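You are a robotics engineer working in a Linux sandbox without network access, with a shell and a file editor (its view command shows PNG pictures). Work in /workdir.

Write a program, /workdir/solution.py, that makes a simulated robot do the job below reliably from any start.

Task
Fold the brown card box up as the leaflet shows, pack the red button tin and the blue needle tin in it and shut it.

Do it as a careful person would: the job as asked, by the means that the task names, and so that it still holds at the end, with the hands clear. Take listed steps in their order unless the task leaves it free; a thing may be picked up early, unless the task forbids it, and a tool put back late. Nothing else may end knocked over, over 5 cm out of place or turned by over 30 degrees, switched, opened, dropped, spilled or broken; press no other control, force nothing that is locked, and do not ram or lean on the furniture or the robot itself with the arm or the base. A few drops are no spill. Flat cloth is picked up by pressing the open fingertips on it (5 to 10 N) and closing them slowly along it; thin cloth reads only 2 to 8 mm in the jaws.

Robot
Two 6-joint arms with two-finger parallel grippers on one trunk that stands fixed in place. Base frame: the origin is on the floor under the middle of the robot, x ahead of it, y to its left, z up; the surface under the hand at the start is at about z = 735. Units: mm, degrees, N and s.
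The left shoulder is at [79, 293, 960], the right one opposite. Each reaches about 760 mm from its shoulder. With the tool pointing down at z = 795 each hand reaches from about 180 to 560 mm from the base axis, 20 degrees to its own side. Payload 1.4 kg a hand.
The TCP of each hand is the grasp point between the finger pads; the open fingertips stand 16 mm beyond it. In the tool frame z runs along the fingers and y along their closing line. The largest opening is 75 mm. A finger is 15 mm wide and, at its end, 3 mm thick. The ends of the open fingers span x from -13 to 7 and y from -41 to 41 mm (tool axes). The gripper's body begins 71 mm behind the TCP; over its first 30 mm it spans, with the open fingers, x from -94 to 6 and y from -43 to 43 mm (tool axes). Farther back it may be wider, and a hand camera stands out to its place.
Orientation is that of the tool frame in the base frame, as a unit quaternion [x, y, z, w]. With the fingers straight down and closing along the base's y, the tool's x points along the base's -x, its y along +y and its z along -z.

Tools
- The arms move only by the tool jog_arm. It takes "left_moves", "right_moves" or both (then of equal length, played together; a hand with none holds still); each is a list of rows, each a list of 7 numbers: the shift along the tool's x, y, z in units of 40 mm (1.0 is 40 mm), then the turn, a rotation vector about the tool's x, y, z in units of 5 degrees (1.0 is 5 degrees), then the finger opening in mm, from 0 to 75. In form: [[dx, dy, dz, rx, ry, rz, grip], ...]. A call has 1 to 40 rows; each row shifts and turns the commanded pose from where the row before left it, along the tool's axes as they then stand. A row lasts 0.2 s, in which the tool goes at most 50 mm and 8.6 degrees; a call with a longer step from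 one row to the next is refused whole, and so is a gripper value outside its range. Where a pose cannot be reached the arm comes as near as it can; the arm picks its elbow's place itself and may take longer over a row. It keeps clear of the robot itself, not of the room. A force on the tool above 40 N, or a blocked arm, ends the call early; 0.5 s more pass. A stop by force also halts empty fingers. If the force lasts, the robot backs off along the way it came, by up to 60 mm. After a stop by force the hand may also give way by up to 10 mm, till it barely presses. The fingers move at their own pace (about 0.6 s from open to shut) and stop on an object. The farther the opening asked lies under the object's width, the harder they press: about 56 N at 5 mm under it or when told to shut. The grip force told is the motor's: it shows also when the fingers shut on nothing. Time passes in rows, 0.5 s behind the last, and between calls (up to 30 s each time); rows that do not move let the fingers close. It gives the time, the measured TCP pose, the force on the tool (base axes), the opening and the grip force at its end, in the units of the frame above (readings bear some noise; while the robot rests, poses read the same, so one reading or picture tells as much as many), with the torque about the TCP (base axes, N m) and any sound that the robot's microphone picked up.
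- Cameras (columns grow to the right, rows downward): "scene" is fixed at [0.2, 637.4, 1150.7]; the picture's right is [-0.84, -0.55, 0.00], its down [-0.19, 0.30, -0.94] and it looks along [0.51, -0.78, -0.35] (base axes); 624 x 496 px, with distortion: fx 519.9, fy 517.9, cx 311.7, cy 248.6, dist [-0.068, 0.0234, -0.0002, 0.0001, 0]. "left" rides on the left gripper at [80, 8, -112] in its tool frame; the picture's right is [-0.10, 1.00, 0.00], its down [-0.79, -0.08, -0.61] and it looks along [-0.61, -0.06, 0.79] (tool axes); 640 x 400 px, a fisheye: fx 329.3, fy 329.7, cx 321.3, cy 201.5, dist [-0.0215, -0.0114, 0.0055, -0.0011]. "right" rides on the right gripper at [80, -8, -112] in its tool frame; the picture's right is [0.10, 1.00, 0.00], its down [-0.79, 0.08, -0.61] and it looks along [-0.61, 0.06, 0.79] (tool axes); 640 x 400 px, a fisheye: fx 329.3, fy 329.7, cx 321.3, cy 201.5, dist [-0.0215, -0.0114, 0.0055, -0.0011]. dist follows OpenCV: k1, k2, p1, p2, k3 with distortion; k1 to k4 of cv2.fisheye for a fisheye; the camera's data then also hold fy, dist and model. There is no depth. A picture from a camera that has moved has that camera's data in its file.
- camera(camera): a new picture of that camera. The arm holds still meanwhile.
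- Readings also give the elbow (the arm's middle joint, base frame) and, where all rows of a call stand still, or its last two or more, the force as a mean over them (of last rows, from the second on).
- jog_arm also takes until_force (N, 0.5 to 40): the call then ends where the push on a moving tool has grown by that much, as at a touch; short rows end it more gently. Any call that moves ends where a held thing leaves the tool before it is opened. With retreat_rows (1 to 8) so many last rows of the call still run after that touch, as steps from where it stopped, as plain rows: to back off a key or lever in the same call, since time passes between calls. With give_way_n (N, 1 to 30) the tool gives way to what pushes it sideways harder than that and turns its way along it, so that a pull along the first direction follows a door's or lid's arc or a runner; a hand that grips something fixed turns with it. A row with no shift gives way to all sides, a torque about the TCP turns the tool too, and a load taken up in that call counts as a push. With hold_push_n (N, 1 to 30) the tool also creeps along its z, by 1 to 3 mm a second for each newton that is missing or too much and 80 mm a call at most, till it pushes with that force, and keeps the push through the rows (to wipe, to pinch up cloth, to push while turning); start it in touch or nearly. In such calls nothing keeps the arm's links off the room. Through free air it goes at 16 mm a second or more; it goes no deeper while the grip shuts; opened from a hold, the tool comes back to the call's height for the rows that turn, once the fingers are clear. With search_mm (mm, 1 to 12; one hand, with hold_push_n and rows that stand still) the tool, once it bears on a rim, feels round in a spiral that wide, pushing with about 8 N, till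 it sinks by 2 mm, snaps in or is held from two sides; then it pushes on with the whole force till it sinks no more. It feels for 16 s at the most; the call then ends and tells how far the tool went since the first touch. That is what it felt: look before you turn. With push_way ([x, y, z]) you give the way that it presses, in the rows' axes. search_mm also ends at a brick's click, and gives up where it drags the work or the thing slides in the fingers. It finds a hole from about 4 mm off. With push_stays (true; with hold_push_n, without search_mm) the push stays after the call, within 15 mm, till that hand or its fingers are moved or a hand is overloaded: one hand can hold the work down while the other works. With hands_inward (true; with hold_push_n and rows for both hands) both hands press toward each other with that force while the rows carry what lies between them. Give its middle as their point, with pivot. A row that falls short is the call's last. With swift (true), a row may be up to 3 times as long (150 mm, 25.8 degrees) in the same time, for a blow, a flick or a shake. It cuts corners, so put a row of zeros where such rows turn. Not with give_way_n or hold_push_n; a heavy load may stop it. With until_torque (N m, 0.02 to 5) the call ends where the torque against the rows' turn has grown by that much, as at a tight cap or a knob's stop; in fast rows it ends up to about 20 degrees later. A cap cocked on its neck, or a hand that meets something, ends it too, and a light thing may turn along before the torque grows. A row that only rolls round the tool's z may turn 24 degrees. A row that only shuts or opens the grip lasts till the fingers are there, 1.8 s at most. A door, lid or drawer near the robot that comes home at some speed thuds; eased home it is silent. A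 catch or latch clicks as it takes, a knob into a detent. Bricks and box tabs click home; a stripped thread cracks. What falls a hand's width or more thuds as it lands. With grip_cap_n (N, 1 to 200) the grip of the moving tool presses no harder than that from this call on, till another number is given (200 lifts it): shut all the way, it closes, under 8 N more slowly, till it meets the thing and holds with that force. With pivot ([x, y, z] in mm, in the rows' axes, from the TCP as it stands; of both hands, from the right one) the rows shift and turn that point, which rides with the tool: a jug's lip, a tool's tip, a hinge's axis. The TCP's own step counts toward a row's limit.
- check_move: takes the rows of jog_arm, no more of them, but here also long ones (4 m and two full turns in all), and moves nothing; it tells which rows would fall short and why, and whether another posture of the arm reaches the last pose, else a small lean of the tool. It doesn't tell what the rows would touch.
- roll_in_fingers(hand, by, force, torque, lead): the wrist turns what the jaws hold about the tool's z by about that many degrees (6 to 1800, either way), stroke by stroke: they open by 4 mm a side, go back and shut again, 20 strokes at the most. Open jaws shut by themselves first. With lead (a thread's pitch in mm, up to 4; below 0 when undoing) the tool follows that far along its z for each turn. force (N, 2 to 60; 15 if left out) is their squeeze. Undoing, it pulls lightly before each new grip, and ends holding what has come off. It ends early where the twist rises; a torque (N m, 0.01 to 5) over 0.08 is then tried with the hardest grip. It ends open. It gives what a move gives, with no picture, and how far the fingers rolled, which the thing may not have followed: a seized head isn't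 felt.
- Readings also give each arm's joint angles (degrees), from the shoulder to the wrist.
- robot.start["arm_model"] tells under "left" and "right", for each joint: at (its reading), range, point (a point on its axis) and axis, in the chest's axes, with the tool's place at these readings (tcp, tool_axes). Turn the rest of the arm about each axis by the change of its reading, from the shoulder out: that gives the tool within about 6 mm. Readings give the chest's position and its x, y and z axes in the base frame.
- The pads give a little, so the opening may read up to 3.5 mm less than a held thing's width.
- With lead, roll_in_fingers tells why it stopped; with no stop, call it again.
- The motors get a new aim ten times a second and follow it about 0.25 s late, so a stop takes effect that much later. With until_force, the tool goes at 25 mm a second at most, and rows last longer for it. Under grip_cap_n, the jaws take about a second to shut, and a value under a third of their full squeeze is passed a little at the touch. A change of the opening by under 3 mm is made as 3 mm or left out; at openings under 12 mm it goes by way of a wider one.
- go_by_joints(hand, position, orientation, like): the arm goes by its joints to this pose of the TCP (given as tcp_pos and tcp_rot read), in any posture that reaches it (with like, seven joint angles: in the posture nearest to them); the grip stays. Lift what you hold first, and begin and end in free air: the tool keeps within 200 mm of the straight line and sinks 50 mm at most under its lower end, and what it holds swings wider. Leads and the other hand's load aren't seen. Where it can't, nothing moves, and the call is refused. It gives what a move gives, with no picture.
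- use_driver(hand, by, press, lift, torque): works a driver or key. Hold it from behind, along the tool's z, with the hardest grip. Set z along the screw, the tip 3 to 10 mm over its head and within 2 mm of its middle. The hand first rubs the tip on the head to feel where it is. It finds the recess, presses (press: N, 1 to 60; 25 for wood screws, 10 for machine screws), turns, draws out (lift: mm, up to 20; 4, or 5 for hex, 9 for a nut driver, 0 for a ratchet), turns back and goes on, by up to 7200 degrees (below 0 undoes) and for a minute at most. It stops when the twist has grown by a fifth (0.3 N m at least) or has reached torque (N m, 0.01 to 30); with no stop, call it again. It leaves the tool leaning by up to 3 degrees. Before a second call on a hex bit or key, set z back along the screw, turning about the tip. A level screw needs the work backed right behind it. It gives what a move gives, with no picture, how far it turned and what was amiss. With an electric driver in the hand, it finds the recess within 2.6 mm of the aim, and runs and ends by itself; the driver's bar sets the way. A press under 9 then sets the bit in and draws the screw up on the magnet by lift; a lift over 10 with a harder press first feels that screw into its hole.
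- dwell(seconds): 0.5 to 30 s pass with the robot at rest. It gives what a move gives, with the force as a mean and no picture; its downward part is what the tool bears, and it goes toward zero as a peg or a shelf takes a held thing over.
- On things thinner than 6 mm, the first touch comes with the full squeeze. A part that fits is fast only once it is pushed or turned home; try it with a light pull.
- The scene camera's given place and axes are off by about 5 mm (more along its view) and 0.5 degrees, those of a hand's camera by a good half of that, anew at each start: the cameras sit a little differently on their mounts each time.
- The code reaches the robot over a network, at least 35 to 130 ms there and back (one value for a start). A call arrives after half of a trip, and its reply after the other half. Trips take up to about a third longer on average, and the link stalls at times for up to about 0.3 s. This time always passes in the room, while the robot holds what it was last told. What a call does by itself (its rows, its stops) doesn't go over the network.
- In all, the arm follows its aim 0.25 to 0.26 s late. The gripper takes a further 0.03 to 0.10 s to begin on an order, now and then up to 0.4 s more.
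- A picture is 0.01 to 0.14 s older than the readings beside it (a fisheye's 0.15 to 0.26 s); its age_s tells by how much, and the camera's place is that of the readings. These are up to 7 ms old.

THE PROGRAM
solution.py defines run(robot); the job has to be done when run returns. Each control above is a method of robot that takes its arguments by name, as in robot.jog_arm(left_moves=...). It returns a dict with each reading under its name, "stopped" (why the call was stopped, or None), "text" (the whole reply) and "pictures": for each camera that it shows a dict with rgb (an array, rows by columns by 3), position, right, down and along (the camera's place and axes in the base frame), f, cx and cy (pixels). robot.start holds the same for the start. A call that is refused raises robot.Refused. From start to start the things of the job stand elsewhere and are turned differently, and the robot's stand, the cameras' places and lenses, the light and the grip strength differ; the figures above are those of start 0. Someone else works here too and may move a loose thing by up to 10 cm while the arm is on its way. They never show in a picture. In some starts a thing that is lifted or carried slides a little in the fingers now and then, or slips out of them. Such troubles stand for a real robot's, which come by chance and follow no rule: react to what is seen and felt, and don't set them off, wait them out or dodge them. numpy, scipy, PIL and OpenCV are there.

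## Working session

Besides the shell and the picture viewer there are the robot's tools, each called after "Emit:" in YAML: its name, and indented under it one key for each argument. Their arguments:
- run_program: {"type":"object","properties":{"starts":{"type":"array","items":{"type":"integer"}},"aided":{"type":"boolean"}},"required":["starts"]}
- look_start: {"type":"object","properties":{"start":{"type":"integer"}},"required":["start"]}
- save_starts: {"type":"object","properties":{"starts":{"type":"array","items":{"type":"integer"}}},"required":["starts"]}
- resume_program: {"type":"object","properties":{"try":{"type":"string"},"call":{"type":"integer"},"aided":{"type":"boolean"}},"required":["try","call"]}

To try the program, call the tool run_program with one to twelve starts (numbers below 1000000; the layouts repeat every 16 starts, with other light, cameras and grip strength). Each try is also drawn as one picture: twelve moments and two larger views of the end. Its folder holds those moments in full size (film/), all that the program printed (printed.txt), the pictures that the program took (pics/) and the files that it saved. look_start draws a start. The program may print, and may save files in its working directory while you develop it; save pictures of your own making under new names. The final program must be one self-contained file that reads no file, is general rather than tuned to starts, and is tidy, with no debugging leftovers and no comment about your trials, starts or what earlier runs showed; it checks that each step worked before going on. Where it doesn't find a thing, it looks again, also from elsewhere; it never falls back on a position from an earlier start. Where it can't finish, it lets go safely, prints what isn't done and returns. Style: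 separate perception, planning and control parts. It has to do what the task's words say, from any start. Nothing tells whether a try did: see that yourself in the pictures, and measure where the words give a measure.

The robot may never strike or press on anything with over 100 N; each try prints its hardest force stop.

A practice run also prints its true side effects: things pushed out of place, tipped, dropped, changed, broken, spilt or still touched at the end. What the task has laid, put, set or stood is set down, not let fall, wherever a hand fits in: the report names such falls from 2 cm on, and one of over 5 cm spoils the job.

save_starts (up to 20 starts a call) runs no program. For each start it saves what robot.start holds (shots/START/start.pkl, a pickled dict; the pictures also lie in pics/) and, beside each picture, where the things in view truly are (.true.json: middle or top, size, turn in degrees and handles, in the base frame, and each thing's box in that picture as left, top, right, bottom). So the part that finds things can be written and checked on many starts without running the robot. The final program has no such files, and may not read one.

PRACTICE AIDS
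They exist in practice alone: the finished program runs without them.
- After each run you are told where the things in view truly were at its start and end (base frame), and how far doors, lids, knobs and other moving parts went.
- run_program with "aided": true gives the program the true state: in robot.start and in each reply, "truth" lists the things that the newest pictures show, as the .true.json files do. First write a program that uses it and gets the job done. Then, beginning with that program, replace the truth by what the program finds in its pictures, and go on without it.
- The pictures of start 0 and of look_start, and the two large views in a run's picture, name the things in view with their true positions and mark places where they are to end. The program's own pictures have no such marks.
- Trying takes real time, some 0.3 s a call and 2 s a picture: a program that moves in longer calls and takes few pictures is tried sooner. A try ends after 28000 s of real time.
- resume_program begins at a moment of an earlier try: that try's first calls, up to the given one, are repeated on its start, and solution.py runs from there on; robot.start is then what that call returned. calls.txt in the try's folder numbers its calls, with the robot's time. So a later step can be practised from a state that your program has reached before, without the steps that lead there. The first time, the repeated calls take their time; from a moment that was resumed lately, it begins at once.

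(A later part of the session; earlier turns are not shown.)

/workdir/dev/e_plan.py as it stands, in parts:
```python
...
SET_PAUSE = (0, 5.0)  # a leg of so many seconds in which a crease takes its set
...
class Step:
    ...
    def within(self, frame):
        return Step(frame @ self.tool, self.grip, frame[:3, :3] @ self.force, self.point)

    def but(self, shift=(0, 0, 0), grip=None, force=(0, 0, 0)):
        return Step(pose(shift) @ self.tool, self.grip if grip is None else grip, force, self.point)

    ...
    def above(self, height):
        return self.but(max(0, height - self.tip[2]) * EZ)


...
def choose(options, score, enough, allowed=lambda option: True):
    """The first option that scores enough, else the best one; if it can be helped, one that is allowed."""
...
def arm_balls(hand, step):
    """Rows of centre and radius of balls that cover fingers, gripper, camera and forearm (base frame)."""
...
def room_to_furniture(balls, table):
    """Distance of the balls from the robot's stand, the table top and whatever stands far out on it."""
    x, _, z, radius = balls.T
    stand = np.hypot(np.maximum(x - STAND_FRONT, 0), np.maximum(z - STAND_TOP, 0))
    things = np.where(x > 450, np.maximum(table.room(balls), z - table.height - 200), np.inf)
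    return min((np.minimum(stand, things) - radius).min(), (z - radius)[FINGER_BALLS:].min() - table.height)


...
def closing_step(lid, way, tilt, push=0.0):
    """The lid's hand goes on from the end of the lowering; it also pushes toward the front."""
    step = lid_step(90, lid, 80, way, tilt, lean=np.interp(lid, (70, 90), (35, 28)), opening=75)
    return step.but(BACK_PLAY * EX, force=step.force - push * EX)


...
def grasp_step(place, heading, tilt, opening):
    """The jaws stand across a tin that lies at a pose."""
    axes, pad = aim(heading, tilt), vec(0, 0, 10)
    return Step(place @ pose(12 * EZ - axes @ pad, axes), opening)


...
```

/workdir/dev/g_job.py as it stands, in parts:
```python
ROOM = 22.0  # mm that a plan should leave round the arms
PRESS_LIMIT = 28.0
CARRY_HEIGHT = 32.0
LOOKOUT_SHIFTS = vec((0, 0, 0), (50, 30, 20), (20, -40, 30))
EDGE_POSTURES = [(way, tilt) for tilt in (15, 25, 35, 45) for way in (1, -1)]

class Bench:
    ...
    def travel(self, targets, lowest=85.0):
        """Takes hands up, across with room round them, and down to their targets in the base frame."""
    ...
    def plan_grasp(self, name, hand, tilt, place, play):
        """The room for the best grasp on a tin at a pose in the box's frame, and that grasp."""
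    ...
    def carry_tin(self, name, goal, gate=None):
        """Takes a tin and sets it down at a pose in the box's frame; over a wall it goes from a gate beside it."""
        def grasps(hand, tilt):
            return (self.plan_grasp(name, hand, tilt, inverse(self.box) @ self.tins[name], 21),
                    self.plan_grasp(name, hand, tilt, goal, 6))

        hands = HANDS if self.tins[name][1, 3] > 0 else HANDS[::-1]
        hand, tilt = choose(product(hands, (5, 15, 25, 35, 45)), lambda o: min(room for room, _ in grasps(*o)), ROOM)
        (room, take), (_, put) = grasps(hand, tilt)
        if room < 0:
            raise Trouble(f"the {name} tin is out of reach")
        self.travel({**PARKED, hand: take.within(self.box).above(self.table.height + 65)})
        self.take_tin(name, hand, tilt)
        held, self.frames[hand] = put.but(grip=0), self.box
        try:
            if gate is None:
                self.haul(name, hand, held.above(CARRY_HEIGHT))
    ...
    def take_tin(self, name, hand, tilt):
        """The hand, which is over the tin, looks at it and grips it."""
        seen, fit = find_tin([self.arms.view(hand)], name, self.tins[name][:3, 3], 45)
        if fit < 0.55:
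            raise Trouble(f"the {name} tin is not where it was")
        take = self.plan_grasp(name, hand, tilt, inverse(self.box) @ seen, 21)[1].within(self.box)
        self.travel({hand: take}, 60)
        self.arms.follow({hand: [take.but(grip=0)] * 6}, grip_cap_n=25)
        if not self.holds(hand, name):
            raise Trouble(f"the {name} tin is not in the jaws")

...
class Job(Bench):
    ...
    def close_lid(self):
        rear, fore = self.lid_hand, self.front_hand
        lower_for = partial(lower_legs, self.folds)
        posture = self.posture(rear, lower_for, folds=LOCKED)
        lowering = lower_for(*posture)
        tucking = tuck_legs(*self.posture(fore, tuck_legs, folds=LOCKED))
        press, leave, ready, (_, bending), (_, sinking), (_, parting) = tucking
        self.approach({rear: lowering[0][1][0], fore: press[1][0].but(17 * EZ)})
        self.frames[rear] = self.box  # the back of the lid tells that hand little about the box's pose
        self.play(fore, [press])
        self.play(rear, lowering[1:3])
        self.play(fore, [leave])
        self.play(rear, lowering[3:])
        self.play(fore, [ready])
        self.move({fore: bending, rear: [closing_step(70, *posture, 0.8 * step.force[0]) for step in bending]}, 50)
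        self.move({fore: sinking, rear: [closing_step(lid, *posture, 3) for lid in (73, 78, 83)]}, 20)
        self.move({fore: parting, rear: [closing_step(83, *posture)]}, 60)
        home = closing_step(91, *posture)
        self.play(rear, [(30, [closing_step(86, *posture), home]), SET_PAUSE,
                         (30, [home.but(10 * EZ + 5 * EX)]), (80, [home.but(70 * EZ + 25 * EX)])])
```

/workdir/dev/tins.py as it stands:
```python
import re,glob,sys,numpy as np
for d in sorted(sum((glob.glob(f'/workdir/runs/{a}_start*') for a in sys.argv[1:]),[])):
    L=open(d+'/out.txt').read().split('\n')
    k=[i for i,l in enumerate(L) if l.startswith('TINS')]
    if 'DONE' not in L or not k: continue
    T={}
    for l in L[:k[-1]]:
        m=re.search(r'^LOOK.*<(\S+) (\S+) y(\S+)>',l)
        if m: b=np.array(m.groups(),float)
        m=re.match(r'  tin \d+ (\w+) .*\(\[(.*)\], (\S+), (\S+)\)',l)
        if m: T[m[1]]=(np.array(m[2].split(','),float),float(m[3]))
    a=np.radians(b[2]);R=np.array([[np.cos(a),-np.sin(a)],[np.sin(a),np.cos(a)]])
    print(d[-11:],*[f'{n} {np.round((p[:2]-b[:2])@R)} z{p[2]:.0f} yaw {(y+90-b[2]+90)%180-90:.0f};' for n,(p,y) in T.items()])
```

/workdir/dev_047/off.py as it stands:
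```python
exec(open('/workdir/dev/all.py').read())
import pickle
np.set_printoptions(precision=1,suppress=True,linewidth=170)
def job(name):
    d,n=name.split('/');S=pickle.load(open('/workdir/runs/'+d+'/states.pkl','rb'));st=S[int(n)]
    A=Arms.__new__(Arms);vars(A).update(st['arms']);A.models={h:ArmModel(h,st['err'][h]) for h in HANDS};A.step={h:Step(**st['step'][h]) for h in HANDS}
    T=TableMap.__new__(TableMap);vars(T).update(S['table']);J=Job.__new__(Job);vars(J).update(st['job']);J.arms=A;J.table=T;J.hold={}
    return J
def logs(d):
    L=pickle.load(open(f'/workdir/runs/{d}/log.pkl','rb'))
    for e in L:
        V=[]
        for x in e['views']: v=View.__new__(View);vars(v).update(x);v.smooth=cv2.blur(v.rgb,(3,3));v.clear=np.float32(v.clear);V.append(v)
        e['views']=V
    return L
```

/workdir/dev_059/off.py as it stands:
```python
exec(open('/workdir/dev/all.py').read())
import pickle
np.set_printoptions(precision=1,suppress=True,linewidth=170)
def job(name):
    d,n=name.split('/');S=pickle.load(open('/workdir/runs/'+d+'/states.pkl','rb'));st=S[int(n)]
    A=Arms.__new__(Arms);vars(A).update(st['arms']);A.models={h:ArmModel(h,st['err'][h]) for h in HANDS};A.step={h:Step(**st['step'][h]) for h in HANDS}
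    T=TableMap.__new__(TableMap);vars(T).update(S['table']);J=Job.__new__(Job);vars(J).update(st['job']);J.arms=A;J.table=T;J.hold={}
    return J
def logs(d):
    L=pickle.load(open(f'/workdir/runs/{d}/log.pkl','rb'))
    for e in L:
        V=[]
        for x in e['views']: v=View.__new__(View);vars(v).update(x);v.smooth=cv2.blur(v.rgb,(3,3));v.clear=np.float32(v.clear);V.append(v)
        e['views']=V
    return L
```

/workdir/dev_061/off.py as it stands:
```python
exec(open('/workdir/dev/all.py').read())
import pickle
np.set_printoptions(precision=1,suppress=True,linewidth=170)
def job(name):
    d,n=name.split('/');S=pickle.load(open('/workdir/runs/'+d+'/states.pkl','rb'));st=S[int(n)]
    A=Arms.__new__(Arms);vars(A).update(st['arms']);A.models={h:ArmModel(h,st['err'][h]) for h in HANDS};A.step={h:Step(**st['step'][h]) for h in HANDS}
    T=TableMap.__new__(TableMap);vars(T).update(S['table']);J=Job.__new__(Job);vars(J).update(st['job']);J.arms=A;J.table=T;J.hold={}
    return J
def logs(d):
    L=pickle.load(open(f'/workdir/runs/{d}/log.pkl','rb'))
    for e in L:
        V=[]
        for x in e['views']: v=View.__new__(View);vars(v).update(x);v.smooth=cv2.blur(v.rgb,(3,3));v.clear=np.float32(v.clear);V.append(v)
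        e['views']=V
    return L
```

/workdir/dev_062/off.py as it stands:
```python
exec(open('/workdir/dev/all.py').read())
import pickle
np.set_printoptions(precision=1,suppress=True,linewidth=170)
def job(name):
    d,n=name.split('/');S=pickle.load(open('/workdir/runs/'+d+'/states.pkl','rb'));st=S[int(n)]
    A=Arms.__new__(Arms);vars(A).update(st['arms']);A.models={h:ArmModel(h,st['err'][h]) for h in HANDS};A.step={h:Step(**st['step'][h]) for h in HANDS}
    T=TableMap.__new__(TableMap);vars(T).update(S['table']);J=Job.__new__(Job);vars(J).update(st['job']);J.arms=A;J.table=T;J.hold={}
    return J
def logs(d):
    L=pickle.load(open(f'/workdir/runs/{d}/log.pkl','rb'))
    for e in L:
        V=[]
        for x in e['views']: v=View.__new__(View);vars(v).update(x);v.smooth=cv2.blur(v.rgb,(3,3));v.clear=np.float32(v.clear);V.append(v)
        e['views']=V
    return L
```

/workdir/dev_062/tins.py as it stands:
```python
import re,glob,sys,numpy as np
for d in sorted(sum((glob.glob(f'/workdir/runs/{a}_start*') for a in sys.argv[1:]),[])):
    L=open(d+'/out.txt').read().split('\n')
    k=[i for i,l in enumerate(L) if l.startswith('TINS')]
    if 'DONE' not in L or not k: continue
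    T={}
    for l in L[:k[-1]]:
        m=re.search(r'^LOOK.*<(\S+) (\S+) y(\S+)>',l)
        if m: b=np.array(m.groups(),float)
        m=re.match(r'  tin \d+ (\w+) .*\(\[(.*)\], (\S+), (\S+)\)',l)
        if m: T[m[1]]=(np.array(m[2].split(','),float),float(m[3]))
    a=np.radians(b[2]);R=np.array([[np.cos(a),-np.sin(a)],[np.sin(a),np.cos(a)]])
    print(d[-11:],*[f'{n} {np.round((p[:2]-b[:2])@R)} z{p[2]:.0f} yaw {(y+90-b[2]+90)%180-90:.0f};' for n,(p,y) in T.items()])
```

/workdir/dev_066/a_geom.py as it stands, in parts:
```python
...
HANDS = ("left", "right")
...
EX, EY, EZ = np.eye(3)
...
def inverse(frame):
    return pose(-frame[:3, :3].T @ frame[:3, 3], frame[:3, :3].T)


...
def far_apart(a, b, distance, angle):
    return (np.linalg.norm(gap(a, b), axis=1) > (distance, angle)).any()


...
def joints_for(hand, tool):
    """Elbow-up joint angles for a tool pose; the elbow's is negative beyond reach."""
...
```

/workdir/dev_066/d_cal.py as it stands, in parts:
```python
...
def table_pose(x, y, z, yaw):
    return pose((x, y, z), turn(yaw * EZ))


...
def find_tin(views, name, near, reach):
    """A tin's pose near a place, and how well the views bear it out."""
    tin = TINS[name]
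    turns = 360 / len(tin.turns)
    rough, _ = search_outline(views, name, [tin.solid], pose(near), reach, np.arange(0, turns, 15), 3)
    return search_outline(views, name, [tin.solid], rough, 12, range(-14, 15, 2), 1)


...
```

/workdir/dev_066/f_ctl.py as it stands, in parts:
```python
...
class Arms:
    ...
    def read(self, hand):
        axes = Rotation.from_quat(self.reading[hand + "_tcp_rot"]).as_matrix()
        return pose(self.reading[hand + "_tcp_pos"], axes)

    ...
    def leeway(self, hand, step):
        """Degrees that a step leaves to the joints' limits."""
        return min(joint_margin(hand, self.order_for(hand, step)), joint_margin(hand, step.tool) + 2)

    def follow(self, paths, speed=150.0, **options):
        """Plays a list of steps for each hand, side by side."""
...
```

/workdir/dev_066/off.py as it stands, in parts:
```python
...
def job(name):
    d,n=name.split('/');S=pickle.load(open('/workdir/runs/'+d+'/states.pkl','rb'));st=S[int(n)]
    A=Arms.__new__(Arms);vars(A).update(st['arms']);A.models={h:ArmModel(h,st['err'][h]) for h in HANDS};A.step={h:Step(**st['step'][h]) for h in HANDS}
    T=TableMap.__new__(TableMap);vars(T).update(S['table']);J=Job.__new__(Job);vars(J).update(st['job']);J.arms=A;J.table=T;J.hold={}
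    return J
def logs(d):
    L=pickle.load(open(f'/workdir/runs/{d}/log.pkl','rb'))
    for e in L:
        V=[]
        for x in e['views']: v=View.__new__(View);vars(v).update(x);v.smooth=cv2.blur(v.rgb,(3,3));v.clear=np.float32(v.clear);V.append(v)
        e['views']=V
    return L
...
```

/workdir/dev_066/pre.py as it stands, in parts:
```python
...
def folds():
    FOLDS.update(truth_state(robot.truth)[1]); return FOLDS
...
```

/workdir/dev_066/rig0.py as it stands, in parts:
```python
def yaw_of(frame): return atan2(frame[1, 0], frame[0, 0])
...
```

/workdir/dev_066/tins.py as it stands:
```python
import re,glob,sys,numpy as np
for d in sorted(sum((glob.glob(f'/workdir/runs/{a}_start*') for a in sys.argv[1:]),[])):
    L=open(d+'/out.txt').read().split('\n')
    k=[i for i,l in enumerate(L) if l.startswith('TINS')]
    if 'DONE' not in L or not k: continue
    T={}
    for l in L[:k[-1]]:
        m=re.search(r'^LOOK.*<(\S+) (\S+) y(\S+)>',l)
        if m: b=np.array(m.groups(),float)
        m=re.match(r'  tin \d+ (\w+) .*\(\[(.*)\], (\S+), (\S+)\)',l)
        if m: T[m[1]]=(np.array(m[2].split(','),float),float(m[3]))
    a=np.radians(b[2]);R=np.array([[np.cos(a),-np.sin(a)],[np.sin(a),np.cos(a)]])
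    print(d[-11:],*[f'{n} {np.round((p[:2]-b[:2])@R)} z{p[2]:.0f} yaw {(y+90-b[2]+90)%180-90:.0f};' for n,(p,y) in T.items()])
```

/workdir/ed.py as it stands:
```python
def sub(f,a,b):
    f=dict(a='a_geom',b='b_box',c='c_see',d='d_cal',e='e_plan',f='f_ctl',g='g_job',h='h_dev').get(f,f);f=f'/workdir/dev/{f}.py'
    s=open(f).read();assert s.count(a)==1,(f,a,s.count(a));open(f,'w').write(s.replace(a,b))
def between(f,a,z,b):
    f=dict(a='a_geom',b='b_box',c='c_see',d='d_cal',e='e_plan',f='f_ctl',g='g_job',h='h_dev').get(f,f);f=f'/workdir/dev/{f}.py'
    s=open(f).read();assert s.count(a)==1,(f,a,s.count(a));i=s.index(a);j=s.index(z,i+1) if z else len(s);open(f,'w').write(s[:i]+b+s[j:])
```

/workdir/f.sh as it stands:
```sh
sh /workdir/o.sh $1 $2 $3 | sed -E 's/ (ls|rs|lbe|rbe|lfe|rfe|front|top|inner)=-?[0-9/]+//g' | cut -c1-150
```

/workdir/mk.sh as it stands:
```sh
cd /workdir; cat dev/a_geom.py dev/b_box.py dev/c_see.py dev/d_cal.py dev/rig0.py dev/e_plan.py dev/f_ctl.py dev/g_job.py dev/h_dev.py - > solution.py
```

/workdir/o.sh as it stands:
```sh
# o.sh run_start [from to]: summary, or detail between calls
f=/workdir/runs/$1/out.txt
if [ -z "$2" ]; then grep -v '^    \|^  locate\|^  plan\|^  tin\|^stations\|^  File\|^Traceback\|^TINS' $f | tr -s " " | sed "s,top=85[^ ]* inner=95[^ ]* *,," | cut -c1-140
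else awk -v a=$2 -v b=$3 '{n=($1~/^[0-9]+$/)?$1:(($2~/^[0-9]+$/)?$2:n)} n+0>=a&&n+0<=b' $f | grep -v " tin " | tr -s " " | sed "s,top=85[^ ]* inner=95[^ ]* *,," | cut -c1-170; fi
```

```bash
cd /workdir && sh o.sh 067_start46 | tail -32; python3 dev/tins.py 067 | tail -50
```

```text
 NO 400 left hand would fall short: row 2, 3, 4, 5, 6, 7, 8, 9, 10, 11, 12 (row 2: the arm would meet the robot's body; short by 51.0 mm a
LOOK 417 t655 [366 -5 y-0]<367 -18 y-2> q0.65 rbe=91/92
LOOK 450 t704 [365 -4 y0]<368 -17 y-2> q0.63 lw=94/96
LOOK 483 t758 [369 -4 y0]<370 -18 y-3> q0.61 rw=98/99
LOOK 498 t782 [401 59 y-67]<404 44 y-70> q0.75
LOOK 523 t826 [403 57 y-67]<405 42 y-70> q0.65 flap=61/63
LOOK 544 t863 [402 57 y-67]<405 41 y-70> q0.72 back=4/6 lid=5/4 rw=88/89
LOOK 562 t903 [403 57 y-67]<406 41 y-70> q0.68 back=40/42 lid=9/7
 carry red [427. 81.7 736.8]
 haul [294. 309. 767.] [313. 285. 767.] [329. 256. 767.] [341. 223. 767.] [347. 186. 767.]
LOOK 582 t937 [403 56 y-67]<406 41 y-70> q0.64 lbe=106/99 rbe=99/92
 carry blue [383.4 32.6 736.8]
packing the blue tin: the blue tin is out of reach
LOOK 601 t953 [403 56 y-67]<406 41 y-70> q0.63 lbe=107/99 rbe=102/92
 carry blue [383.6 32.4 736.8]
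packing the blue tin: the blue tin is out of reach
LOOK 620 t968 [403 56 y-67]<406 41 y-70> q0.65 lbe=109/99 rbe=103/92
 carry blue [383.3 32.6 736.8]
packing the blue tin: the blue tin is out of reach
LOOK 639 t984 [403 56 y-67]<406 41 y-70> q0.64 lbe=109/99 rbe=102/92
 carry blue [383.8 32.8 736.8]
packing the blue tin: the blue tin is out of reach
LOOK 658 t999 [403 56 y-67]<406 41 y-70> q0.64 lbe=109/99 rbe=102/92
 carry blue [383.9 32.7 736.8]
packing the blue tin: the blue tin is out of reach
LOOK 677 t1015 [403 56 y-67]<406 41 y-70> q0.64 lbe=107/99 rbe=102/92
 carry blue [383.7 32.6 736.8]
packing the blue tin: the blue tin is out of reach
LOOK 696 t1030 [403 57 y-67]<406 41 y-70> q0.65 lbe=110/99 rbe=102/92
<run_path>.Unfinished: packing the blue tin

real 1557 cpu 151 checks 120
067_start38 blue [ 16. -27.] z747 yaw 89; red [-15.  29.] z747 yaw -84;
067_start39 blue [ 11. -28.] z747 yaw -88; red [-13.  27.] z747 yaw -54;
067_start41 blue [ 14. -28.] z747 yaw -90; red [-18.  30.] z747 yaw 41;
067_start42 blue [ 17. -27.] z747 yaw -90; red [-15.  31.] z747 yaw -24;
067_start43 blue [ 10. -29.] z747 yaw 89; red [-15.  29.] z747 yaw 74;
067_start44 blue [ 14. -28.] z747 yaw -90; red [-17.  32.] z747 yaw -60;
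067_start45 blue [ 11. -28.] z747 yaw -90; red [-17.  31.] z747 yaw -78;
067_start48 blue [ 10. -30.] z747 yaw -90; red [-18.  28.] z747 yaw -87;
067_start49 blue [  7. -27.] z747 yaw -90; red [-16.  30.] z747 yaw -64;
```

```bash
cd /workdir && grep -n "def find_tin" -B45 -A40 dev/c_see.py dev/d_cal.py dev/b_box.py | cut -d- -f3- | cut -c1-130 | head -150; grep -n " tin \|carry\|haul\|putting\|!!" runs/067_start46/out.txt | cut -c1-190 | head -40
```

```text
        return box @ table_pose(p[0], p[1], 0, p[2]), {**folds, **{n: folds[n] + d for n, d in zip(bent, p[first:])}}

    def scene_for(p):
        frame, angles = unpack(p)
        return [inverse(frame) @ view.pose @ nudge(p[3 + 6 * k:]) for k, view in enumerate(views)], angles

    spread = [15, 15, 5] + [3, 3, 3, 0.5, 0.5, 0.5] * len(views) + [4] * len(bent)
    p, _, searches = fit_edges(views, scene_for, spread, blurs)
    return (*unpack(p), scene_for(p)[0], (np.concatenate([search.sure for search in searches]) > 0.4).mean())


def scan_folds(views, cameras, folds, guesses):
    """The folds that fit the views best: from the best guess on, each of its panels is tried at all angles."""
    cards = [evidence(view, "card") for view in views]

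    def agreement(trial):
        total = 0.0
        for view, camera, card in zip(views, cameras, cards):
            search = EdgeSearch(view, camera, trial, 5)
            total += (search.match(np.zeros(len(search.score)), 1.5)[1] - 0.3).sum()
            total += (silhouette(view, camera, trial) * card).sum() / 50
        return total

    best = max(({**folds, **guess} for guess in guesses), key=agreement)
    for name in guesses[0]:
        angles = range(-90 if "ear" in name else 0, 130, 3)
        best = max(({**best, name: angle} for angle in (best[name], *angles)),
                   key=lambda trial: agreement(trial) - min(2, abs(trial[name] - best[name]) / 10))
    return best


def read_box(views, box, folds, guesses):
    """The box's pose, its folds and the share of its edges that was found, given guesses at what has changed."""
    readings = []
    for guess in guesses:
        solids = panel_solids({**folds, **guess})
        rough, _ = search_outline(views, "card", solids, box, 160, range(-40, 41, 5), 4)
        rough, _ = search_outline(views, "card", solids, rough, 40, range(-6, 7, 2), 4)
        for start in (box, rough) if far_apart(rough, box, 7, 3) else (box,):
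            frame, _, cameras, _ = fit_box(views, start, {**folds, **guess}, [8, 4, 2])
            frame, angles, _, share = fit_box(views, frame, scan_folds(views, cameras, folds, guesses), [4, 2, 1])
            readings.append((frame, angles, share))
    return max(readings, key=lambda reading: reading[2])


dev/d_cal.py:136:def find_tin(views, name, near, reach):
    """A tin's pose near a place, and how well the views bear it out."""
    tin = TINS[name]
    turns = 360 / len(tin.turns)
    rough, _ = search_outline(views, name, [tin.solid], pose(near), reach, np.arange(0, turns, 15), 3)
    return search_outline(views, name, [tin.solid], rough, 12, range(-14, 15, 2), 1)


dev/d_cal.py:144:def find_tins(views, height):
    """The poses of those tins that the views show."""
    found = {name: find_tin(views, name, (420, 0, height), 480) for name in TINS}
    return {name: place for name, (place, fit) in found.items() if fit > 0.6}


class TableMap:
    """How far each place lies inside the bare table (negative outside of it)."""

    CELL = 5
    PLACES = np.moveaxis(np.mgrid[0:1000:CELL, -700:700:CELL], 0, -1).astype(float)

    def __init__(self, views, height, loose):
        self.height = height
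        ground = np.pad(self.PLACES, ((0, 0), (0, 0), (0, 1)), constant_values=height)
        votes = sum(sample(evidence(view, "table"), view.project(view.pose, ground)) for view in views)
        bare = (votes > 0) | (self.distance_to(loose) < 15)
        bare = cv2.morphologyEx(bare.astype(np.uint8), cv2.MORPH_CLOSE, np.ones((5, 5), np.uint8))
        self.depth = self.distances(bare) - self.distances(1 - bare)

    def distances(self, mask):
        return self.CELL * cv2.distanceTransform(mask, cv2.DIST_L2, 5)

    def cells(self, points):
        return ((np.asarray(points)[..., :2] - self.PLACES[0, 0]) / self.CELL)[..., ::-1]

    def distance_to(self, solids):
        free = np.ones(self.PLACES.shape[:2], np.uint8)
        for solid in solids:
            cv2.fillConvexPoly(free, cv2.convexHull(np.int32(16 * self.cells(solid))), 0, shift=4)
        return self.distances(free)

    def at(self, chart, points):
        return sample(chart, self.cells(points))

    def room(self, points):
        return self.at(self.depth, points)


1:  tin 24 blue [ 360. -267.] y99 fit 4.24 ([346.0, -268.0, 744.0], -83.0, 0)
2:  tin 24 red [334. 202.] y-10 fit 3.98 ([341.0, 190.0, 744.0], -90.0, 0)
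4:  carry blue [ 355.  -305.   733.8]
5:  tin 29 blue [ 307. -225.] y100 fit 0.63 ([281.0, -225.0, 744.0], -84.0, 0)
6:!! 33 ['stopped in row 5 (right hand): the force on the tool passed its limit at 54 N (the readings are from after the stop); the commanded pose is now the me']
7:putting the blue tin aside: a move fell short (stopped in row 5 (right hand): the force on the tool passed its limit at 54 N (the readings are from after the stop); the commanded pose is n
9:  tin 46 blue [ 275. -211.] y98 fit 1.25 ([265.0, -216.0, 744.0], -84.0, 0)
10:  tin 46 red [332. 201.] y-10 fit 1.40 ([341.0, 190.0, 744.0], -90.0, 0)
11:  tin 53 blue [ 274. -211.] y98 fit 2.65 ([265.0, -216.0, 744.0], -84.0, 0)
12:  tin 53 red [334. 202.] y-14 fit 2.93 ([341.0, 190.0, 744.0], -90.0, 0)
14:  carry blue [ 265.  -255.   733.8]
15:  tin 58 blue [ 275. -209.] y97 fit 0.89 ([265.0, -216.0, 744.0], -84.0, 0)
16:  haul [ 275. -208.  767.] [ 250. -234.  767.] [ 236. -239.  767.] [ 243. -240.  767.] [ 265. -256.  767.]
17:!! 64 ['stopped in row 16 (right hand): the held thing left the tool; the commanded pose is now the measured one']
18:putting the blue tin aside: a move fell short (stopped in row 16 (right hand): the held thing left the tool; the commanded pose is now the measured one)
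20:  tin 77 blue [ 255. -251.] y92 fit 0.47 ([223.0, -238.0, 744.0], -164.0, 0)
21:  tin 77 red [332. 201.] y-10 fit 1.33 ([341.0, 190.0, 744.0], -90.0, 0)
22:  tin 84 blue [ 231. -235.] y14 fit 1.42 ([223.0, -238.0, 744.0], -164.0, 0)
23:  tin 84 red [333. 202.] y-14 fit 2.85 ([341.0, 190.0, 744.0], -90.0, 0)
25:  carry red [295.  305.  733.8]
26:  tin 89 red [330. 202.] y-6 fit 0.88 ([341.0, 190.0, 744.0], -90.0, 0)
27:  haul [330. 202. 767.] [326. 231. 767.] [318. 258. 767.] [308. 283. 767.] [295. 306. 767.]
31:  tin 103 blue [ 252. -251.] y90 fit 0.43 ([223.0, -238.0, 744.0], -164.0, 0)
32:  tin 103 red [297. 309.] y0 fit 0.81 ([309.0, 295.0, 744.0], -69.0, 0)
33:  tin 110 blue [ 231. -235.] y14 fit 1.38 ([223.0, -238.0, 744.0], -164.0, 0)
34:  tin 110 red [297. 307.] y-10 fit 2.06 ([309.0, 295.0, 744.0], -69.0, 0)
58:  tin 143 blue [649. -55.] y137 fit 0.28 ([223.0, -238.0, 744.0], -164.0, 0)
59:  tin 143 red [297. 312.] y-4 fit 0.26 ([309.0, 295.0, 744.0], -69.0, 0)
82:  tin 176 blue [ 246. -233.] y15 fit 0.41 ([223.0, -238.0, 744.0], -164.0, 0)
83:  tin 176 red [298. 313.] y-10 fit 0.63 ([309.0, 295.0, 744.0], -69.0, 0)
89:  tin 191 blue [ 234. -232.] y15 fit 0.50 ([223.0, -238.0, 744.0], -164.0, 0)
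90:  tin 191 red [297. 309.] y0 fit 1.15 ([309.0, 295.0, 744.0], -69.0, 0)
98:  tin 208 blue [ 231. -234.] y15 fit 0.81 ([223.0, -238.0, 744.0], -164.0, 0)
99:  tin 208 red [297. 306.] y-10 fit 0.89 ([309.0, 295.0, 744.0], -69.0, 0)
107:  tin 225 blue [ 248. -210.] y122 fit 0.32 ([223.0, -238.0, 744.0], -164.0, 0)
108:  tin 225 red [296. 307.] y-14 fit 1.38 ([309.0, 295.0, 744.0], -69.0, 0)
116:  tin 242 blue [ 252. -208.] y122 fit 0.30 ([223.0, -238.0, 744.0], -164.0, 0)
117:  tin 242 red [297. 310.] y-14 fit 1.39 ([309.0, 295.0, 744.0], -69.0, 0)
123:  tin 257 blue [ 235. -232.] y10 fit 0.53 ([223.0, -238.0, 744.0], -164.0, 0)
124:  tin 257 red [297. 310.] y-10 fit 1.14 ([309.0, 295.0, 744.0], -69.0, 0)
```

```bash
cd /workdir && cat dev/all.py && cat > /tmp/t46.py <<'E'
exec(open('/workdir/dev/off.py').read())
J=job('067_start46/582')
print(J.tins['blue'][:3,3],yaw_of(J.tins['blue']))
goal=table_pose(14,-27,1.5,0)
for hand in HANDS:
  for tilt in (-35,-25,-15,-5,5,15,25,35,45,55):
    place=inverse(J.box)@J.tins['blue']
    out=[]
    for heading in (0,180):
        s=grasp_step(place,heading,tilt,65).within(J.box);b=arm_balls(hand,s)
        out.append((round(J.arms.leeway(hand,s)),round(J.arms.leeway(hand,s.above(806))),round(room_to_furniture(b,J.table))))
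    print(hand,tilt,out,round(J.plan_grasp('blue',hand,tilt,place,21)[0]),round(J.plan_grasp('blue',hand,tilt,goal,6)[0]))
E
python3 /tmp/t46.py; grep -n "JOINT_RANGE\|RANGES\|def joint_margin" -A3 dev/a_geom.py | head -30
```

```text
for _f in ['a_geom','b_box','c_see','d_cal','rig0','dbg','e_plan','f_ctl','g_job']: exec(compile(open(f'/workdir/dev/{_f}.py').read(),_f,'exec'))
[ 236.  -237.   733.8] 19.999999999999996
left -35 [(-52, -53, 20), (-64, -65, -38)] -159 -82
left -25 [(-42, -46, 40), (-52, -56, -38)] -139 -62
left -15 [(-36, -42, 15), (-42, -49, -25)] -125 4
left -5 [(-31, -39, -8), (-36, -43, -25)] -117 9
left 5 [(-30, -39, -20), (-31, -40, -12)] -116 26
left 15 [(-31, -40, -20), (-30, -39, 5)] -116 32
left 25 [(-36, -44, -20), (-31, -40, 24)] -118 24
left 35 [(-43, -50, -20), (-36, -43, 44)] -128 21
left 45 [(-54, -59, -27), (-43, -49, 22)] -146 13
left 55 [(-69, -71, -38), (-56, -59, -5)] -175 -2
right -35 [(27, 17, 20), (-84, -59, -44)] -6 -9
right -25 [(38, 25, 40), (-59, -59, -38)] 5 1
right -15 [(46, 34, 22), (-59, -59, -25)] 22 12
right -5 [(35, 40, -2), (-60, -60, -25)] -2 22
right 5 [(25, 31, -20), (-60, -60, -12)] -20 33
right 15 [(15, 22, -20), (-60, -60, 5)] -20 32
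right 25 [(5, 13, -20), (-60, -60, 24)] -20 5
right 35 [(-5, 4, -20), (-60, -60, 44)] -20 3
right 45 [(-18, -5, -27), (-60, -60, 22)] -53 -3
right 55 [(-104, -11, -44), (-60, -60, -5)] -180 -2
160:def joint_margin(hand, tool):
161-    """Degrees left to the nearest joint limit or to the stretched elbow."""
162-    q = joints_for(hand, tool)
163-    return min((q - JOINT_LOW).min(), (JOINT_HIGH - q).min(), (q[2] - FOREARM_BEND - 10) / 2)
```

```bash
cd /workdir && cat > /tmp/t46b.py <<'E'
exec(open('/workdir/dev/off.py').read())
import time
for s in range(38,50):
    for e in logs(f'067_start{s}'):
        if e['kind']=='tin' and e['reach']==45:
            a,f=find_tin(e['views'],e['name'],e['near'],45);t=time.time();b,g=find_tin(e['views'],e['name'],e['near'],130)
            print(s,e['n'],e['name'],'moved %.0f fit %.2f | %.0f %.2f  diff %.1f  %.1fs'%(np.linalg.norm(a[:2,3]-e['near'][:2]),f,np.linalg.norm(b[:2,3]-e['near'][:2]),g,np.linalg.norm(a[:2,3]-b[:2,3]),time.time()-t))
E
python3 /tmp/t46b.py
```

```text
38 29 blue moved 6 fit 0.89 | 6 0.89  diff 0.0  0.1s
38 55 red moved 6 fit 0.87 | 6 0.87  diff 0.0  0.0s
38 518 red moved 4 fit 0.88 | 4 0.88  diff 0.0  0.0s
38 545 blue moved 2 fit 0.88 | 2 0.88  diff 0.0  0.1s
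39 29 blue moved 2 fit 0.89 | 2 0.89  diff 0.0  0.1s
39 55 red moved 2 fit 0.86 | 2 0.86  diff 0.0  0.0s
39 536 red moved 4 fit 0.86 | 5 0.86  diff 1.0  0.0s
39 563 blue moved 2 fit 0.88 | 2 0.88  diff 0.0  0.0s
39 595 blue moved 1 fit 0.90 | 1 0.90  diff 0.0  0.1s
40 29 red moved 5 fit 0.89 | 5 0.89  diff 0.0  0.0s
40 510 red moved 3 fit 0.91 | 3 0.90  diff 0.0  0.0s
40 537 blue moved 6 fit 0.90 | 6 0.90  diff 0.0  0.0s
41 29 blue moved 11 fit 0.88 | 11 0.88  diff 0.0  0.1s
41 55 red moved 0 fit 0.86 | 0 0.85  diff 0.0  0.0s
41 572 red moved 1 fit 0.85 | 1 0.85  diff 0.0  0.0s
41 599 blue moved 1 fit 0.89 | 1 0.89  diff 0.0  0.0s
42 29 blue moved 3 fit 0.87 | 3 0.87  diff 0.0  0.1s
42 55 red moved 3 fit 0.87 | 3 0.87  diff 0.0  0.0s
42 84 red moved 4 fit 0.87 | 4 0.87  diff 0.0  0.0s
42 546 red moved 1 fit 0.87 | 1 0.87  diff 0.0  0.0s
42 573 blue moved 4 fit 0.87 | 4 0.87  diff 0.0  0.0s
43 29 red moved 4 fit 0.86 | 4 0.86  diff 0.0  0.0s
43 88 blue moved 2 fit 0.91 | 1 0.90  diff 1.0  0.0s
43 540 red moved 6 fit 0.88 | 6 0.88  diff 0.0  0.0s
43 567 blue moved 2 fit 0.91 | 2 0.91  diff 0.0  0.0s
44 29 blue moved 4 fit 0.90 | 4 0.90  diff 0.0  0.0s
44 55 red moved 57 fit 0.61 | 58 0.64  diff 1.0  0.0s
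44 535 red moved 3 fit 0.86 | 3 0.86  diff 0.0  0.0s
44 562 blue moved 4 fit 0.91 | 4 0.91  diff 0.0  0.0s
45 29 blue moved 6 fit 0.88 | 6 0.88  diff 0.0  0.0s
45 55 red moved 1 fit 0.87 | 1 0.88  diff 0.0  0.0s
45 555 red moved 6 fit 0.89 | 6 0.89  diff 0.0  0.0s
45 582 blue moved 6 fit 0.86 | 6 0.86  diff 0.0  0.0s
46 29 blue moved 68 fit 0.63 | 68 0.62  diff 1.0  0.0s
46 58 blue moved 2 fit 0.89 | 2 0.89  diff 0.0  0.0s
46 89 red moved 3 fit 0.88 | 3 0.88  diff 0.0  0.0s
46 567 red moved 2 fit 0.87 | 2 0.87  diff 0.0  0.0s
47 29 blue moved 4 fit 0.89 | 4 0.89  diff 0.0  0.0s
47 55 red moved 4 fit 0.86 | 4 0.86  diff 0.0  0.0s
47 535 red moved 5 fit 0.86 | 5 0.86  diff 0.0  0.0s
47 562 blue moved 4 fit 0.89 | 4 0.89  diff 0.0  0.0s
48 29 blue moved 9 fit 0.89 | 6 0.89  diff 4.1  0.0s
48 55 red moved 7 fit 0.87 | 7 0.87  diff 0.0  0.0s
48 566 red moved 5 fit 0.87 | 5 0.87  diff 0.0  0.0s
48 593 blue moved 4 fit 0.89 | 4 0.89  diff 0.0  0.0s
49 29 blue moved 5 fit 0.88 | 5 0.88  diff 0.0  0.1s
49 55 red moved 3 fit 0.86 | 3 0.86  diff 0.0  0.0s
49 555 red moved 3 fit 0.86 | 3 0.86  diff 0.0  0.0s
49 582 blue moved 6 fit 0.87 | 6 0.87  diff 0.0  0.1s
```

```bash
cd /workdir && cat > /tmp/e.py <<'E'
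exec(open('/workdir/ed.py').read())
sub('g','''        hand, tilt = choose(product(hands, (5, 15, 25, 35, 45)), lambda o: min(room for room, _ in grasps(*o)), ROOM)
''','''        hand, tilt = choose(product(hands, GRASP_TILTS), lambda option: min(room for room, _ in grasps(*option)), ROOM)
''')
sub('g','''CARRY_HEIGHT = 32.0
''','''CARRY_HEIGHT = 32.0
GRASP_TILTS = (5, 15, 25, 35, 45, -5, -15, -25)
''')
sub('g','''self.tins[name][:3, 3], 45)
        if fit < 0.55:''','''self.tins[name][:3, 3], 100)
        if fit < 0.6 or far_apart(seen, self.tins[name], 25, 360):''')
sub('g','''        self.travel({hand: take}, 60)
        self.arms.follow({hand: [take.but(grip=0)] * 6}, grip_cap_n=25)
''','''        self.travel({hand: take.but(25 * EZ)}, 60)
        self.arms.follow({hand: [take] * 3 + [take.but(grip=0)] * 6}, 60, grip_cap_n=25)
''')
E
python3 /tmp/e.py; grep -n "def far_apart" -A4 dev/a_geom.py; grep -n '!!' runs/067_start48/out.txt runs/067_start49/out.txt | grep -v click | cut -c1-200
```

```text
88:def far_apart(a, b, distance, angle):
89-    return (np.linalg.norm(gap(a, b), axis=1) > (distance, angle)).any()
90-
91-
92-def blend(a, b, share):
runs/067_start48/out.txt:61:!! 126 ['stopped in row 3 (left hand): the force on the tool passed its limit at 40 N (the readings are from after the stop); the commanded pose is now the mea']
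runs/067_start49/out.txt:351:!! 641 ['stopped in row 11 (right hand): the force on the tool passed its limit at 44 N (the readings are from after the stop); the commanded pose is now the m']
```

```bash
cd /workdir && sh o.sh 067_start48 115 128; echo; sh f.sh 067_start49 622 660
```

```text
 locate 116 r [-1. -0.9 -0.7 0.3] 129/138
 locate 117 l [ 0.5 0.4 -2.4 -0.2] 126/167
 118 l [-4.7 26. -1.9] e[-4.7 1. -1.9] F[-1 0 20] <434 24 736 y-34 t0>
 119 r [ -1.1 -131.8 -1.5] e[-1.1 0.7 0.5] F[-1 -4 9] 
 120 r [ -1.9 -120.8 -0.6] e[-1.9 -0.7 1.4] F[ -2 -18 10] 
 121 r [ -1.5 -113.4 26.9] e[-1.5 -4.2 -4.4] F[ 0 -7 -2] rs=32
 122 r [ 0.2 -119. 42.9] e[ 0.2 3.5 -1.6] F[ 0 3 -2] rs=10
 123 r [ -0.7 -128.9 9.8] e[-0.7 1.2 -2.1] F[ 0 0 -1] w34.6/0.0N 
 124 r [ -1.4 -130.6 -1.4] e[-1.4 -0.5 0.8] F[ 0 -1 14] 
 125 r [ -1.8 -126.6 -0.8] e[-1.8 -6.4 1.4] F[ -2 -19 24] 
!! 126 ['stopped in row 3 (left hand): the force on the tool passed its limit at 40 N (the readings are from after the stop); the commanded pose is now the mea']
folding up the right side: a move fell short (stopped in row 3 (left hand): the force on the tool passed its limit at 40 N (the readings are from after the stop); the com

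 622 r [12.2 -0.4 57.6] e[-1.1 -0.4 5.4] F[ 1 -2 4] back=90 flap=59 lid=82
 624 r [15.9 0.2 64.6] e[-2.5 0.2 2.4] F[ 0 1 -1] back=89 lid=79
 625 r [ 37.8 -1.7 123.3] e[-0.6 -1.7 1.1] F[ 0 1 -2] <410 62 736 y-67 t0> back=69 lid=57
LOOK 631 t1066 [401 55 y-71]<408 60 y-69> q0.72 back=49/51 lid=49/48 flap=63/59
 locate 638 r [ 3.8 -6.1 3.9 -0.1] 40/67
 locate 639 l [ 1.3 0.6 -2.8 -0.6] 159/284
 640 l [-81.9 -1.7 43.8] e[-6.9 -1.7 -6.7] F[ 0 -2 6] <408 60 736 y-69 t0> back=51 lid=48
!! 641 ['stopped in row 11 (right hand): the force on the tool passed its limit at 44 N (the readings are from after the stop); the commanded pose is 
shutting the box: a move fell short (stopped in row 11 (right hand): the force on the tool passed its limit at 44 N (the readings are from after the s
LOOK 654 t1110 [403 58 y-69]<409 63 y-68> q0.66 back=50/51 lid=48/48 flap=54/59
```

```bash
cd /workdir && sh f.sh 067_start49 604 622; echo; sh f.sh 067_start49 655 690; echo; sh f.sh 067_start47 584 606
```

```text
TINS 604
 locate 611 r [10.5 -1. 4.3 -0.9] 63/90
 locate 612 l [ 4.1 1.4 -5.4 -0.6] 127/236
 613 l [-75. 0.8 50.8] e[0. 0.8 0.3] F[-3 -2 10] <411 62 736 y-67 t0>
 614 r [ 42. -2.8 155.7] e[-2.2 -2.8 3.3] F[2 6 0] <411 61 737 y-67 t0> back=91 lid=16
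 615 r [27.6 -0.5 94.7] e[-0.4 -0.5 5.2] F[ 1 -5 3] <411 61 736 y-67 t0> lid=44
 616 l [-115.5 2. 60.8] e[-0.5 2. 0.3] F[ 2 2 -2] 
 617 r [16.9 -0.8 76.5] e[-0.9 -0.8 4.5] F[ 1 -1 4] lid=63
 618 l [-94.3 0.1 97.5] e[-2.3 0.1 -1.1] F[-1 -1 1] 
 619 l [-56.4 0.9 78.1] e[3.9 0.9 4.3] F[-4 -2 2] r [15.3 -0.9 76.1] e[-2.6 -0.9 4.2] F[ 1 -2 2] flap=107 lid=66
 620 l [-59.7 2.9 56.3] e[6.2 2.9 6.7] F[0 1 2] r [12.6 -1. 71.7] e[-3.1 -1. 5.4] F[2 5 4] back=89 flap=104 lid=72
 621 l [-105.5 2.1 74. ] e[ 0.4 2.1 -0.6] F[ 0 1 -2] r [12.8 -0.7 66.1] e[-1.7 -0.7 5.7] F[ 0 -2 3] flap=64 lid=76
 622 r [12.2 -0.4 57.6] e[-1.1 -0.4 5.4] F[ 1 -2 4] back=90 flap=59 lid=82

 locate 661 r [ 3.7 -1.3 -1.3 -0.4] 63/65
 locate 662 l [ 4.6 1.7 -4.4 -1.7] 162/268
 663 l [-72.1 0.7 51.8] e[2.9 0.7 1.3] F[-1 -2 11] <409 63 736 y-68 t0> rw=88
 664 r [ -4.9 -1.8 121.6] e[-0.2 -1.8 0.3] F[0 2 2] back=81 lid=60
 665 r [26.5 -1.6 92.7] e[-1.6 -1.6 3.1] F[1 1 3]
 666 l [-110. 3.9 62.7] e[5. 3.9 2.2] F[ 1 2 -3] 
 667 r [18.7 -1.3 72.1] e[ 0.9 -1.3 0.1] F[ 0 -1 3] back=86 lid=75
 668 l [-90.8 1.3 102.4] e[1.3 1.3 3.7] F[-1 0 -1] 
 669 l [-55.9 0.9 80.6] e[4.4 0.9 6.8] F[-7 -2 3] r [17.5 -1.2 71. ] e[-0.4 -1.2 -0.9] F[3 0 2] <409 61 736 y-68 t0> flap=105 lid=76
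 670 l [-57.8 3.7 59.4] e[8.1 3.7 9.7] F[-5 -3 4] r [17.8 -1. 63.2] e[ 2.1 -1. -3.1] F[ 3 -5 2] <413 58 736 y-70 t0> flap=99 lid=84
 671 l [-101.8 4.4 77.2] e[4.1 4.4 2.5] F[ 2 2 -2] r [16.8 -1.1 58.6] e[ 2.2 -1.1 -1.7] F[ 2 -2 2] <412 59 736 y-70 t0> flap=91 lid=86
 672 r [15.6 -1.1 50.7] e[ 2.2 -1.1 -1.4] F[ 1 -4 2] back=87 flap=87 lid=92
 674 r [18.6 0.1 59.2] e[ 0.2 0.1 -3. ] F[ 0 0 -2] 
 675 r [ 39.9 1.3 119.8] e[ 1.5 1.3 -2.4] F[-1 2 -3] 
LOOK 681 t1158 [409 52 y-71]<412 59 y-70> q0.88 back=88/87 lid=93/93 flap=63/87
 locate 687 l [-0.4 -2.6 -2.6 -0.4] 83/100
 688 l [-59.9 -0.7 52.2] e[ 0.1 -0.7 1.7] F[-2 -3 1] 
 690 l [-57.5 1.4 60.7] e[2.5 1.4 2.2] F[-1 0 -1] 

TINS 584
 locate 591 r [10. -2.1 2.9 -1. ] 54/83
 locate 592 l [ 1.1 -3.2 -1.1 -0.2] 123/247
 593 l [-93.8 -9.4 35.1] e[-18.8 -9.4 -15.4] F[1 1 0] 
 594 r [ 43.7 -1.5 154.3] e[-0.5 -1.5 1.8] F[0 6 0] <409 55 737 y-67 t0> back=91 lid=14
 595 r [25.8 -0.5 93.8] e[-2.2 -0.5 4.3] F[ 2 -1 4] <406 62 736 y-67 t0> lid=37
 596 l [-113.8 2.7 60.2] e[ 1.2 2.7 -0.3] F[ 2 2 -3] <410 59 736 y-70 t0> lid=40
 597 r [16.6 1.1 75.2] e[-1.3 1.1 3.2] F[0 4 3] lid=61
 598 l [-92.8 -0.2 100.6] e[-0.7 -0.2 1.9] F[-1 -1 0] 
 599 l [-57.1 -0.1 79.2] e[ 3.1 -0.1 5.4] F[-4 -1 2] r [15.3 -0. 74. ] e[-2.5 -0. 2. ] F[ 2 -4 1] flap=112 lid=63
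 600 l [-60.5 2.9 57.5] e[5.4 2.9 7.8] F[-2 -1 3] r [12.3 -0.6 70.1] e[-3.4 -0.6 3.8] F[2 0 1] flap=109 lid=69
 601 l [-107.1 2.2 76.6] e[-1.2 2.2 1.9] F[ 1 2 -4] r [13.4 -0.3 64.1] e[-1.1 -0.3 3.7] F[ 0 -1 3] <410 58 736 y-70 t0> flap=62 lid=75
 602 r [13.6 -0.1 56.3] e[ 0.2 -0.1 4.1] F[-1 -3 2] back=88 flap=58 lid=84
 604 r [16.2 0.6 63.3] e[-2.2 0.6 1.1] F[ 0 5 -1] lid=80
 605 r [ 37.8 0. 119.8] e[-0.5 0. -2.4] F[-1 2 -3] <410 60 736 y-70 t0> back=66 lid=57
```

```bash
cd /workdir && cat > /tmp/e.py <<'E'
exec(open('/workdir/ed.py').read())
sub('g','for lid in (73, 78, 83)]','for lid in (73, 79, 85)]')
sub('g','rear: [closing_step(83, *posture)]','rear: [closing_step(86, *posture)]')
sub('g','[(30, [closing_step(86, *posture), home]), SET_PAUSE,','[(30, [home]), SET_PAUSE,')
E
python3 /tmp/e.py; sh mk.sh </dev/null; python3 dev/dry.py 3 | tail -12 | cut -c1-150; for s in 40/559 47/584 49/604 47/611 46/582; do d=${s%/*}; n=${s#*/}; grep -E "^ *$n\b" runs/067_start$d/calls.txt | cut -c1-100; done
```

```text
  haul [555. 302. 765.] [482. 260. 765.] [417. 216. 765.] [373. 176. 765.] [347. 177. 765.]
  CLOSE 388 356 -34
  CLOSE 389 278 -2
  carry blue [380.2  26.9 734.5]
  haul [ 260. -264.  765.] [ 292. -206.  765.] [ 306. -136.  765.] [298. -60. 765.] [269.  14. 765.]
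  descent 16 {'right': np.float64(31.0), 'left': np.float64(16.0)}
LOOK 426 689 [400.  50.] -68
  descent 16 {'left': np.float64(19.0)}
LOOK 438 705 [400.  50.] -68
DONE
real 37 cpu 38 checks 87

559 907.2 s camera
584 944.7 s camera
604 1023.4 s camera
611 984.3 s camera
582 937.6 s camera
```

```bash
cd /workdir && cp solution.py /tmp/cur.py; (cd dev_066 && cat a_geom.py b_box.py c_see.py d_cal.py rig0.py e_plan.py f_ctl.py g_job.py h_dev.py) > solution.py; python3 dev/dry.py 3 | grep -B2 CLOSE | cut -c1-150; cp /tmp/cur.py solution.py; ls runs/044_start3/ shots/3/pics
```

```text
  plan r ease 67 z[ 0.3  0.2 -1. ]; hold [ 0. 25.] ease 19 apart 27 card -1 fing 7 z[ 0.6 -0.2 -0.8]
  descent 1 {'right': np.float64(126.0), 'left': np.float64(17.0)}
  CLOSE 62 5 31
--
  plan l ease 67 z[ 0.5  0.3 -0.8]; hold [44. 12.] ease 20 apart 31 card 6 fing 10 z[-0.5  0.5 -0.7]
  descent 6 {'left': np.float64(114.0), 'right': np.float64(18.0)}
  CLOSE 193 52 7
--
  plan r ease 47 z[ 0.2  0.5 -0.8]; hold [-10.  25.] ease 18 apart 19 card -2 fing 7 z[ 0.5 -0.2 -0.8]
  descent 9 {'right': np.float64(19.0), 'left': np.float64(17.0)}
  CLOSE 249 113 5
  CLOSE 250 44 5
  CLOSE 252 46 5
--
  plan r ease 49 z[ 0.3  0.2 -1. ]; hold [190.  25.] ease 17 apart 27 card -4 fing 5 z[ 0.7 -0.1 -0.7]
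  descent 11 {'right': np.float64(108.0), 'left': np.float64(15.0)}
  CLOSE 292 40 4
  CLOSE 293 74 4
  CLOSE 294 24 7
  CLOSE 296 41 4
  CLOSE 297 86 4
  CLOSE 298 110 4
  CLOSE 299 81 7
  CLOSE 301 65 8
  CLOSE 302 66 7
  CLOSE 303 66 7
  CLOSE 304 66 7
  CLOSE 305 67 6
  CLOSE 306 67 6
  CLOSE 307 68 5
  CLOSE 308 69 5
  CLOSE 310 65 4
--
  plan r ease 11 z[-0.4  0.7 -0.6]; hold [-20.   0.] ease 30 apart 44 card 4 fing 8 z[ 0.6 -0.1 -0.8]
  descent 13 {'right': np.float64(41.0), 'left': np.float64(17.0)}
  CLOSE 372 60 6
LOOK 379 599 [400.  50.] -68
  carry red [424.8  74.  734.5]
  CLOSE 381 160 3
runs/044_start3/:
calls.txt
film.png
out.txt
printed.txt
solution.py
views.pkl

shots/3/pics:
000_left.json
000_left.png
000_left.true.json
000_right.json
000_right.png
000_right.true.json
000_scene.json
000_scene.png
000_scene.true.json
```

```bash
cd /workdir && tail -14 /tmp/dry/out.txt | cut -c1-120; python3 dev/dry.py 3 | tail -17 | head -8 | cut -c1-150; cat > /tmp/t.py <<'E'
exec(open('/workdir/dev/off.py').read())
import os
os.makedirs('/workdir/runs/dry',exist_ok=True);os.system('cp /tmp/dry/states.pkl /workdir/runs/dry/')
J=job('dry/372')
os.system('rm -r /workdir/runs/dry')
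J.folds.update(back=41,lid=8)
print(J.tins['red'][:3,3])
goal=table_pose(-13,32,1.5,0);hand='left'
for tilt in GRASP_TILTS:
    (a,s),(b,t)=J.plan_grasp('red',hand,tilt,inverse(J.box)@J.tins['red'],21),J.plan_grasp('red',hand,tilt,goal,6)
    print(tilt,round(a),round(b),joints_for(hand,J.box@s.tool),joints_for(hand,J.box@t.tool))
E
python3 /tmp/t.py
```

```text
  descent 13 {'right': np.float64(41.0), 'left': np.float64(17.0)}
  CLOSE 372 60 6
LOOK 379 599 [400.  50.] -68
  carry red [424.8  74.  734.5]
  CLOSE 381 160 3
  haul [556. 304. 765.] [489. 251. 765.] [434. 211. 765.] [381. 187. 765.] [351. 182. 765.]
  carry blue [380.2  26.9 734.5]
  haul [ 260. -264.  765.] [ 292. -206.  765.] [ 306. -136.  765.] [298. -60. 765.] [269.  14. 765.]
  descent 16 {'right': np.float64(24.0), 'left': np.float64(16.0)}
LOOK 426 683 [400.  50.] -68
  descent 16 {'left': np.float64(19.0)}
LOOK 438 700 [400.  50.] -68
DONE
real 36 cpu 37 checks 87
  descent 13 {'right': np.float64(41.0), 'left': np.float64(17.0)}
  CLOSE 372 60 6
LOOK 379 601 [400.  50.] -68
  carry red [424.8  74.  734.5]
  CLOSE 381 159 8
  haul [555. 302. 765.] [482. 260. 765.] [417. 216. 765.] [373. 176. 765.] [347. 177. 765.]
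  CLOSE 388 356 -34
  CLOSE 389 278 -2
[555.  300.  731.5]
5 -1 39 [   3.1   61.    64.    56.9   85.4 -112. ] [ 35.6  47.8  88.9  43.5  85.  -92.4]
15 1 36 [ 0.1 58.  69.9 38.  95.1 19.5] [ 32.2  46.4  91.1  37.  104.   68.5]
25 0 41 [  4.   61.2  63.7  52.2 114.9  83.4] [ 36.2  44.5  95.7  32.1 113.9  71.6]
35 15 32 [  7.4  71.4  45.5  71.6 124.1 105. ] [ 40.3  44.2  99.   28.1 124.   74.6]
45 15 25 [ 10.9  64.2  63.2  53.4 135.   91.3] [ 44.2  45.3 101.   25.1 134.3  77.7]
-5 8 43 [  6.9  62.3  63.3  54.2  95.  -93.2] [ 39.7  48.7  89.3  42.2  95.  -88.3]
-15 18 26 [ 10.3  63.6  63.8  52.7 105.  -89.7] [ 41.6  62.   66.4  60.  102.4 -55.5]
-25 23 21 [ 13.3  66.4  62.5  52.7 115.  -86.3] [ 16.5  47.1 101.6  27.4  65.3  99.4]
```

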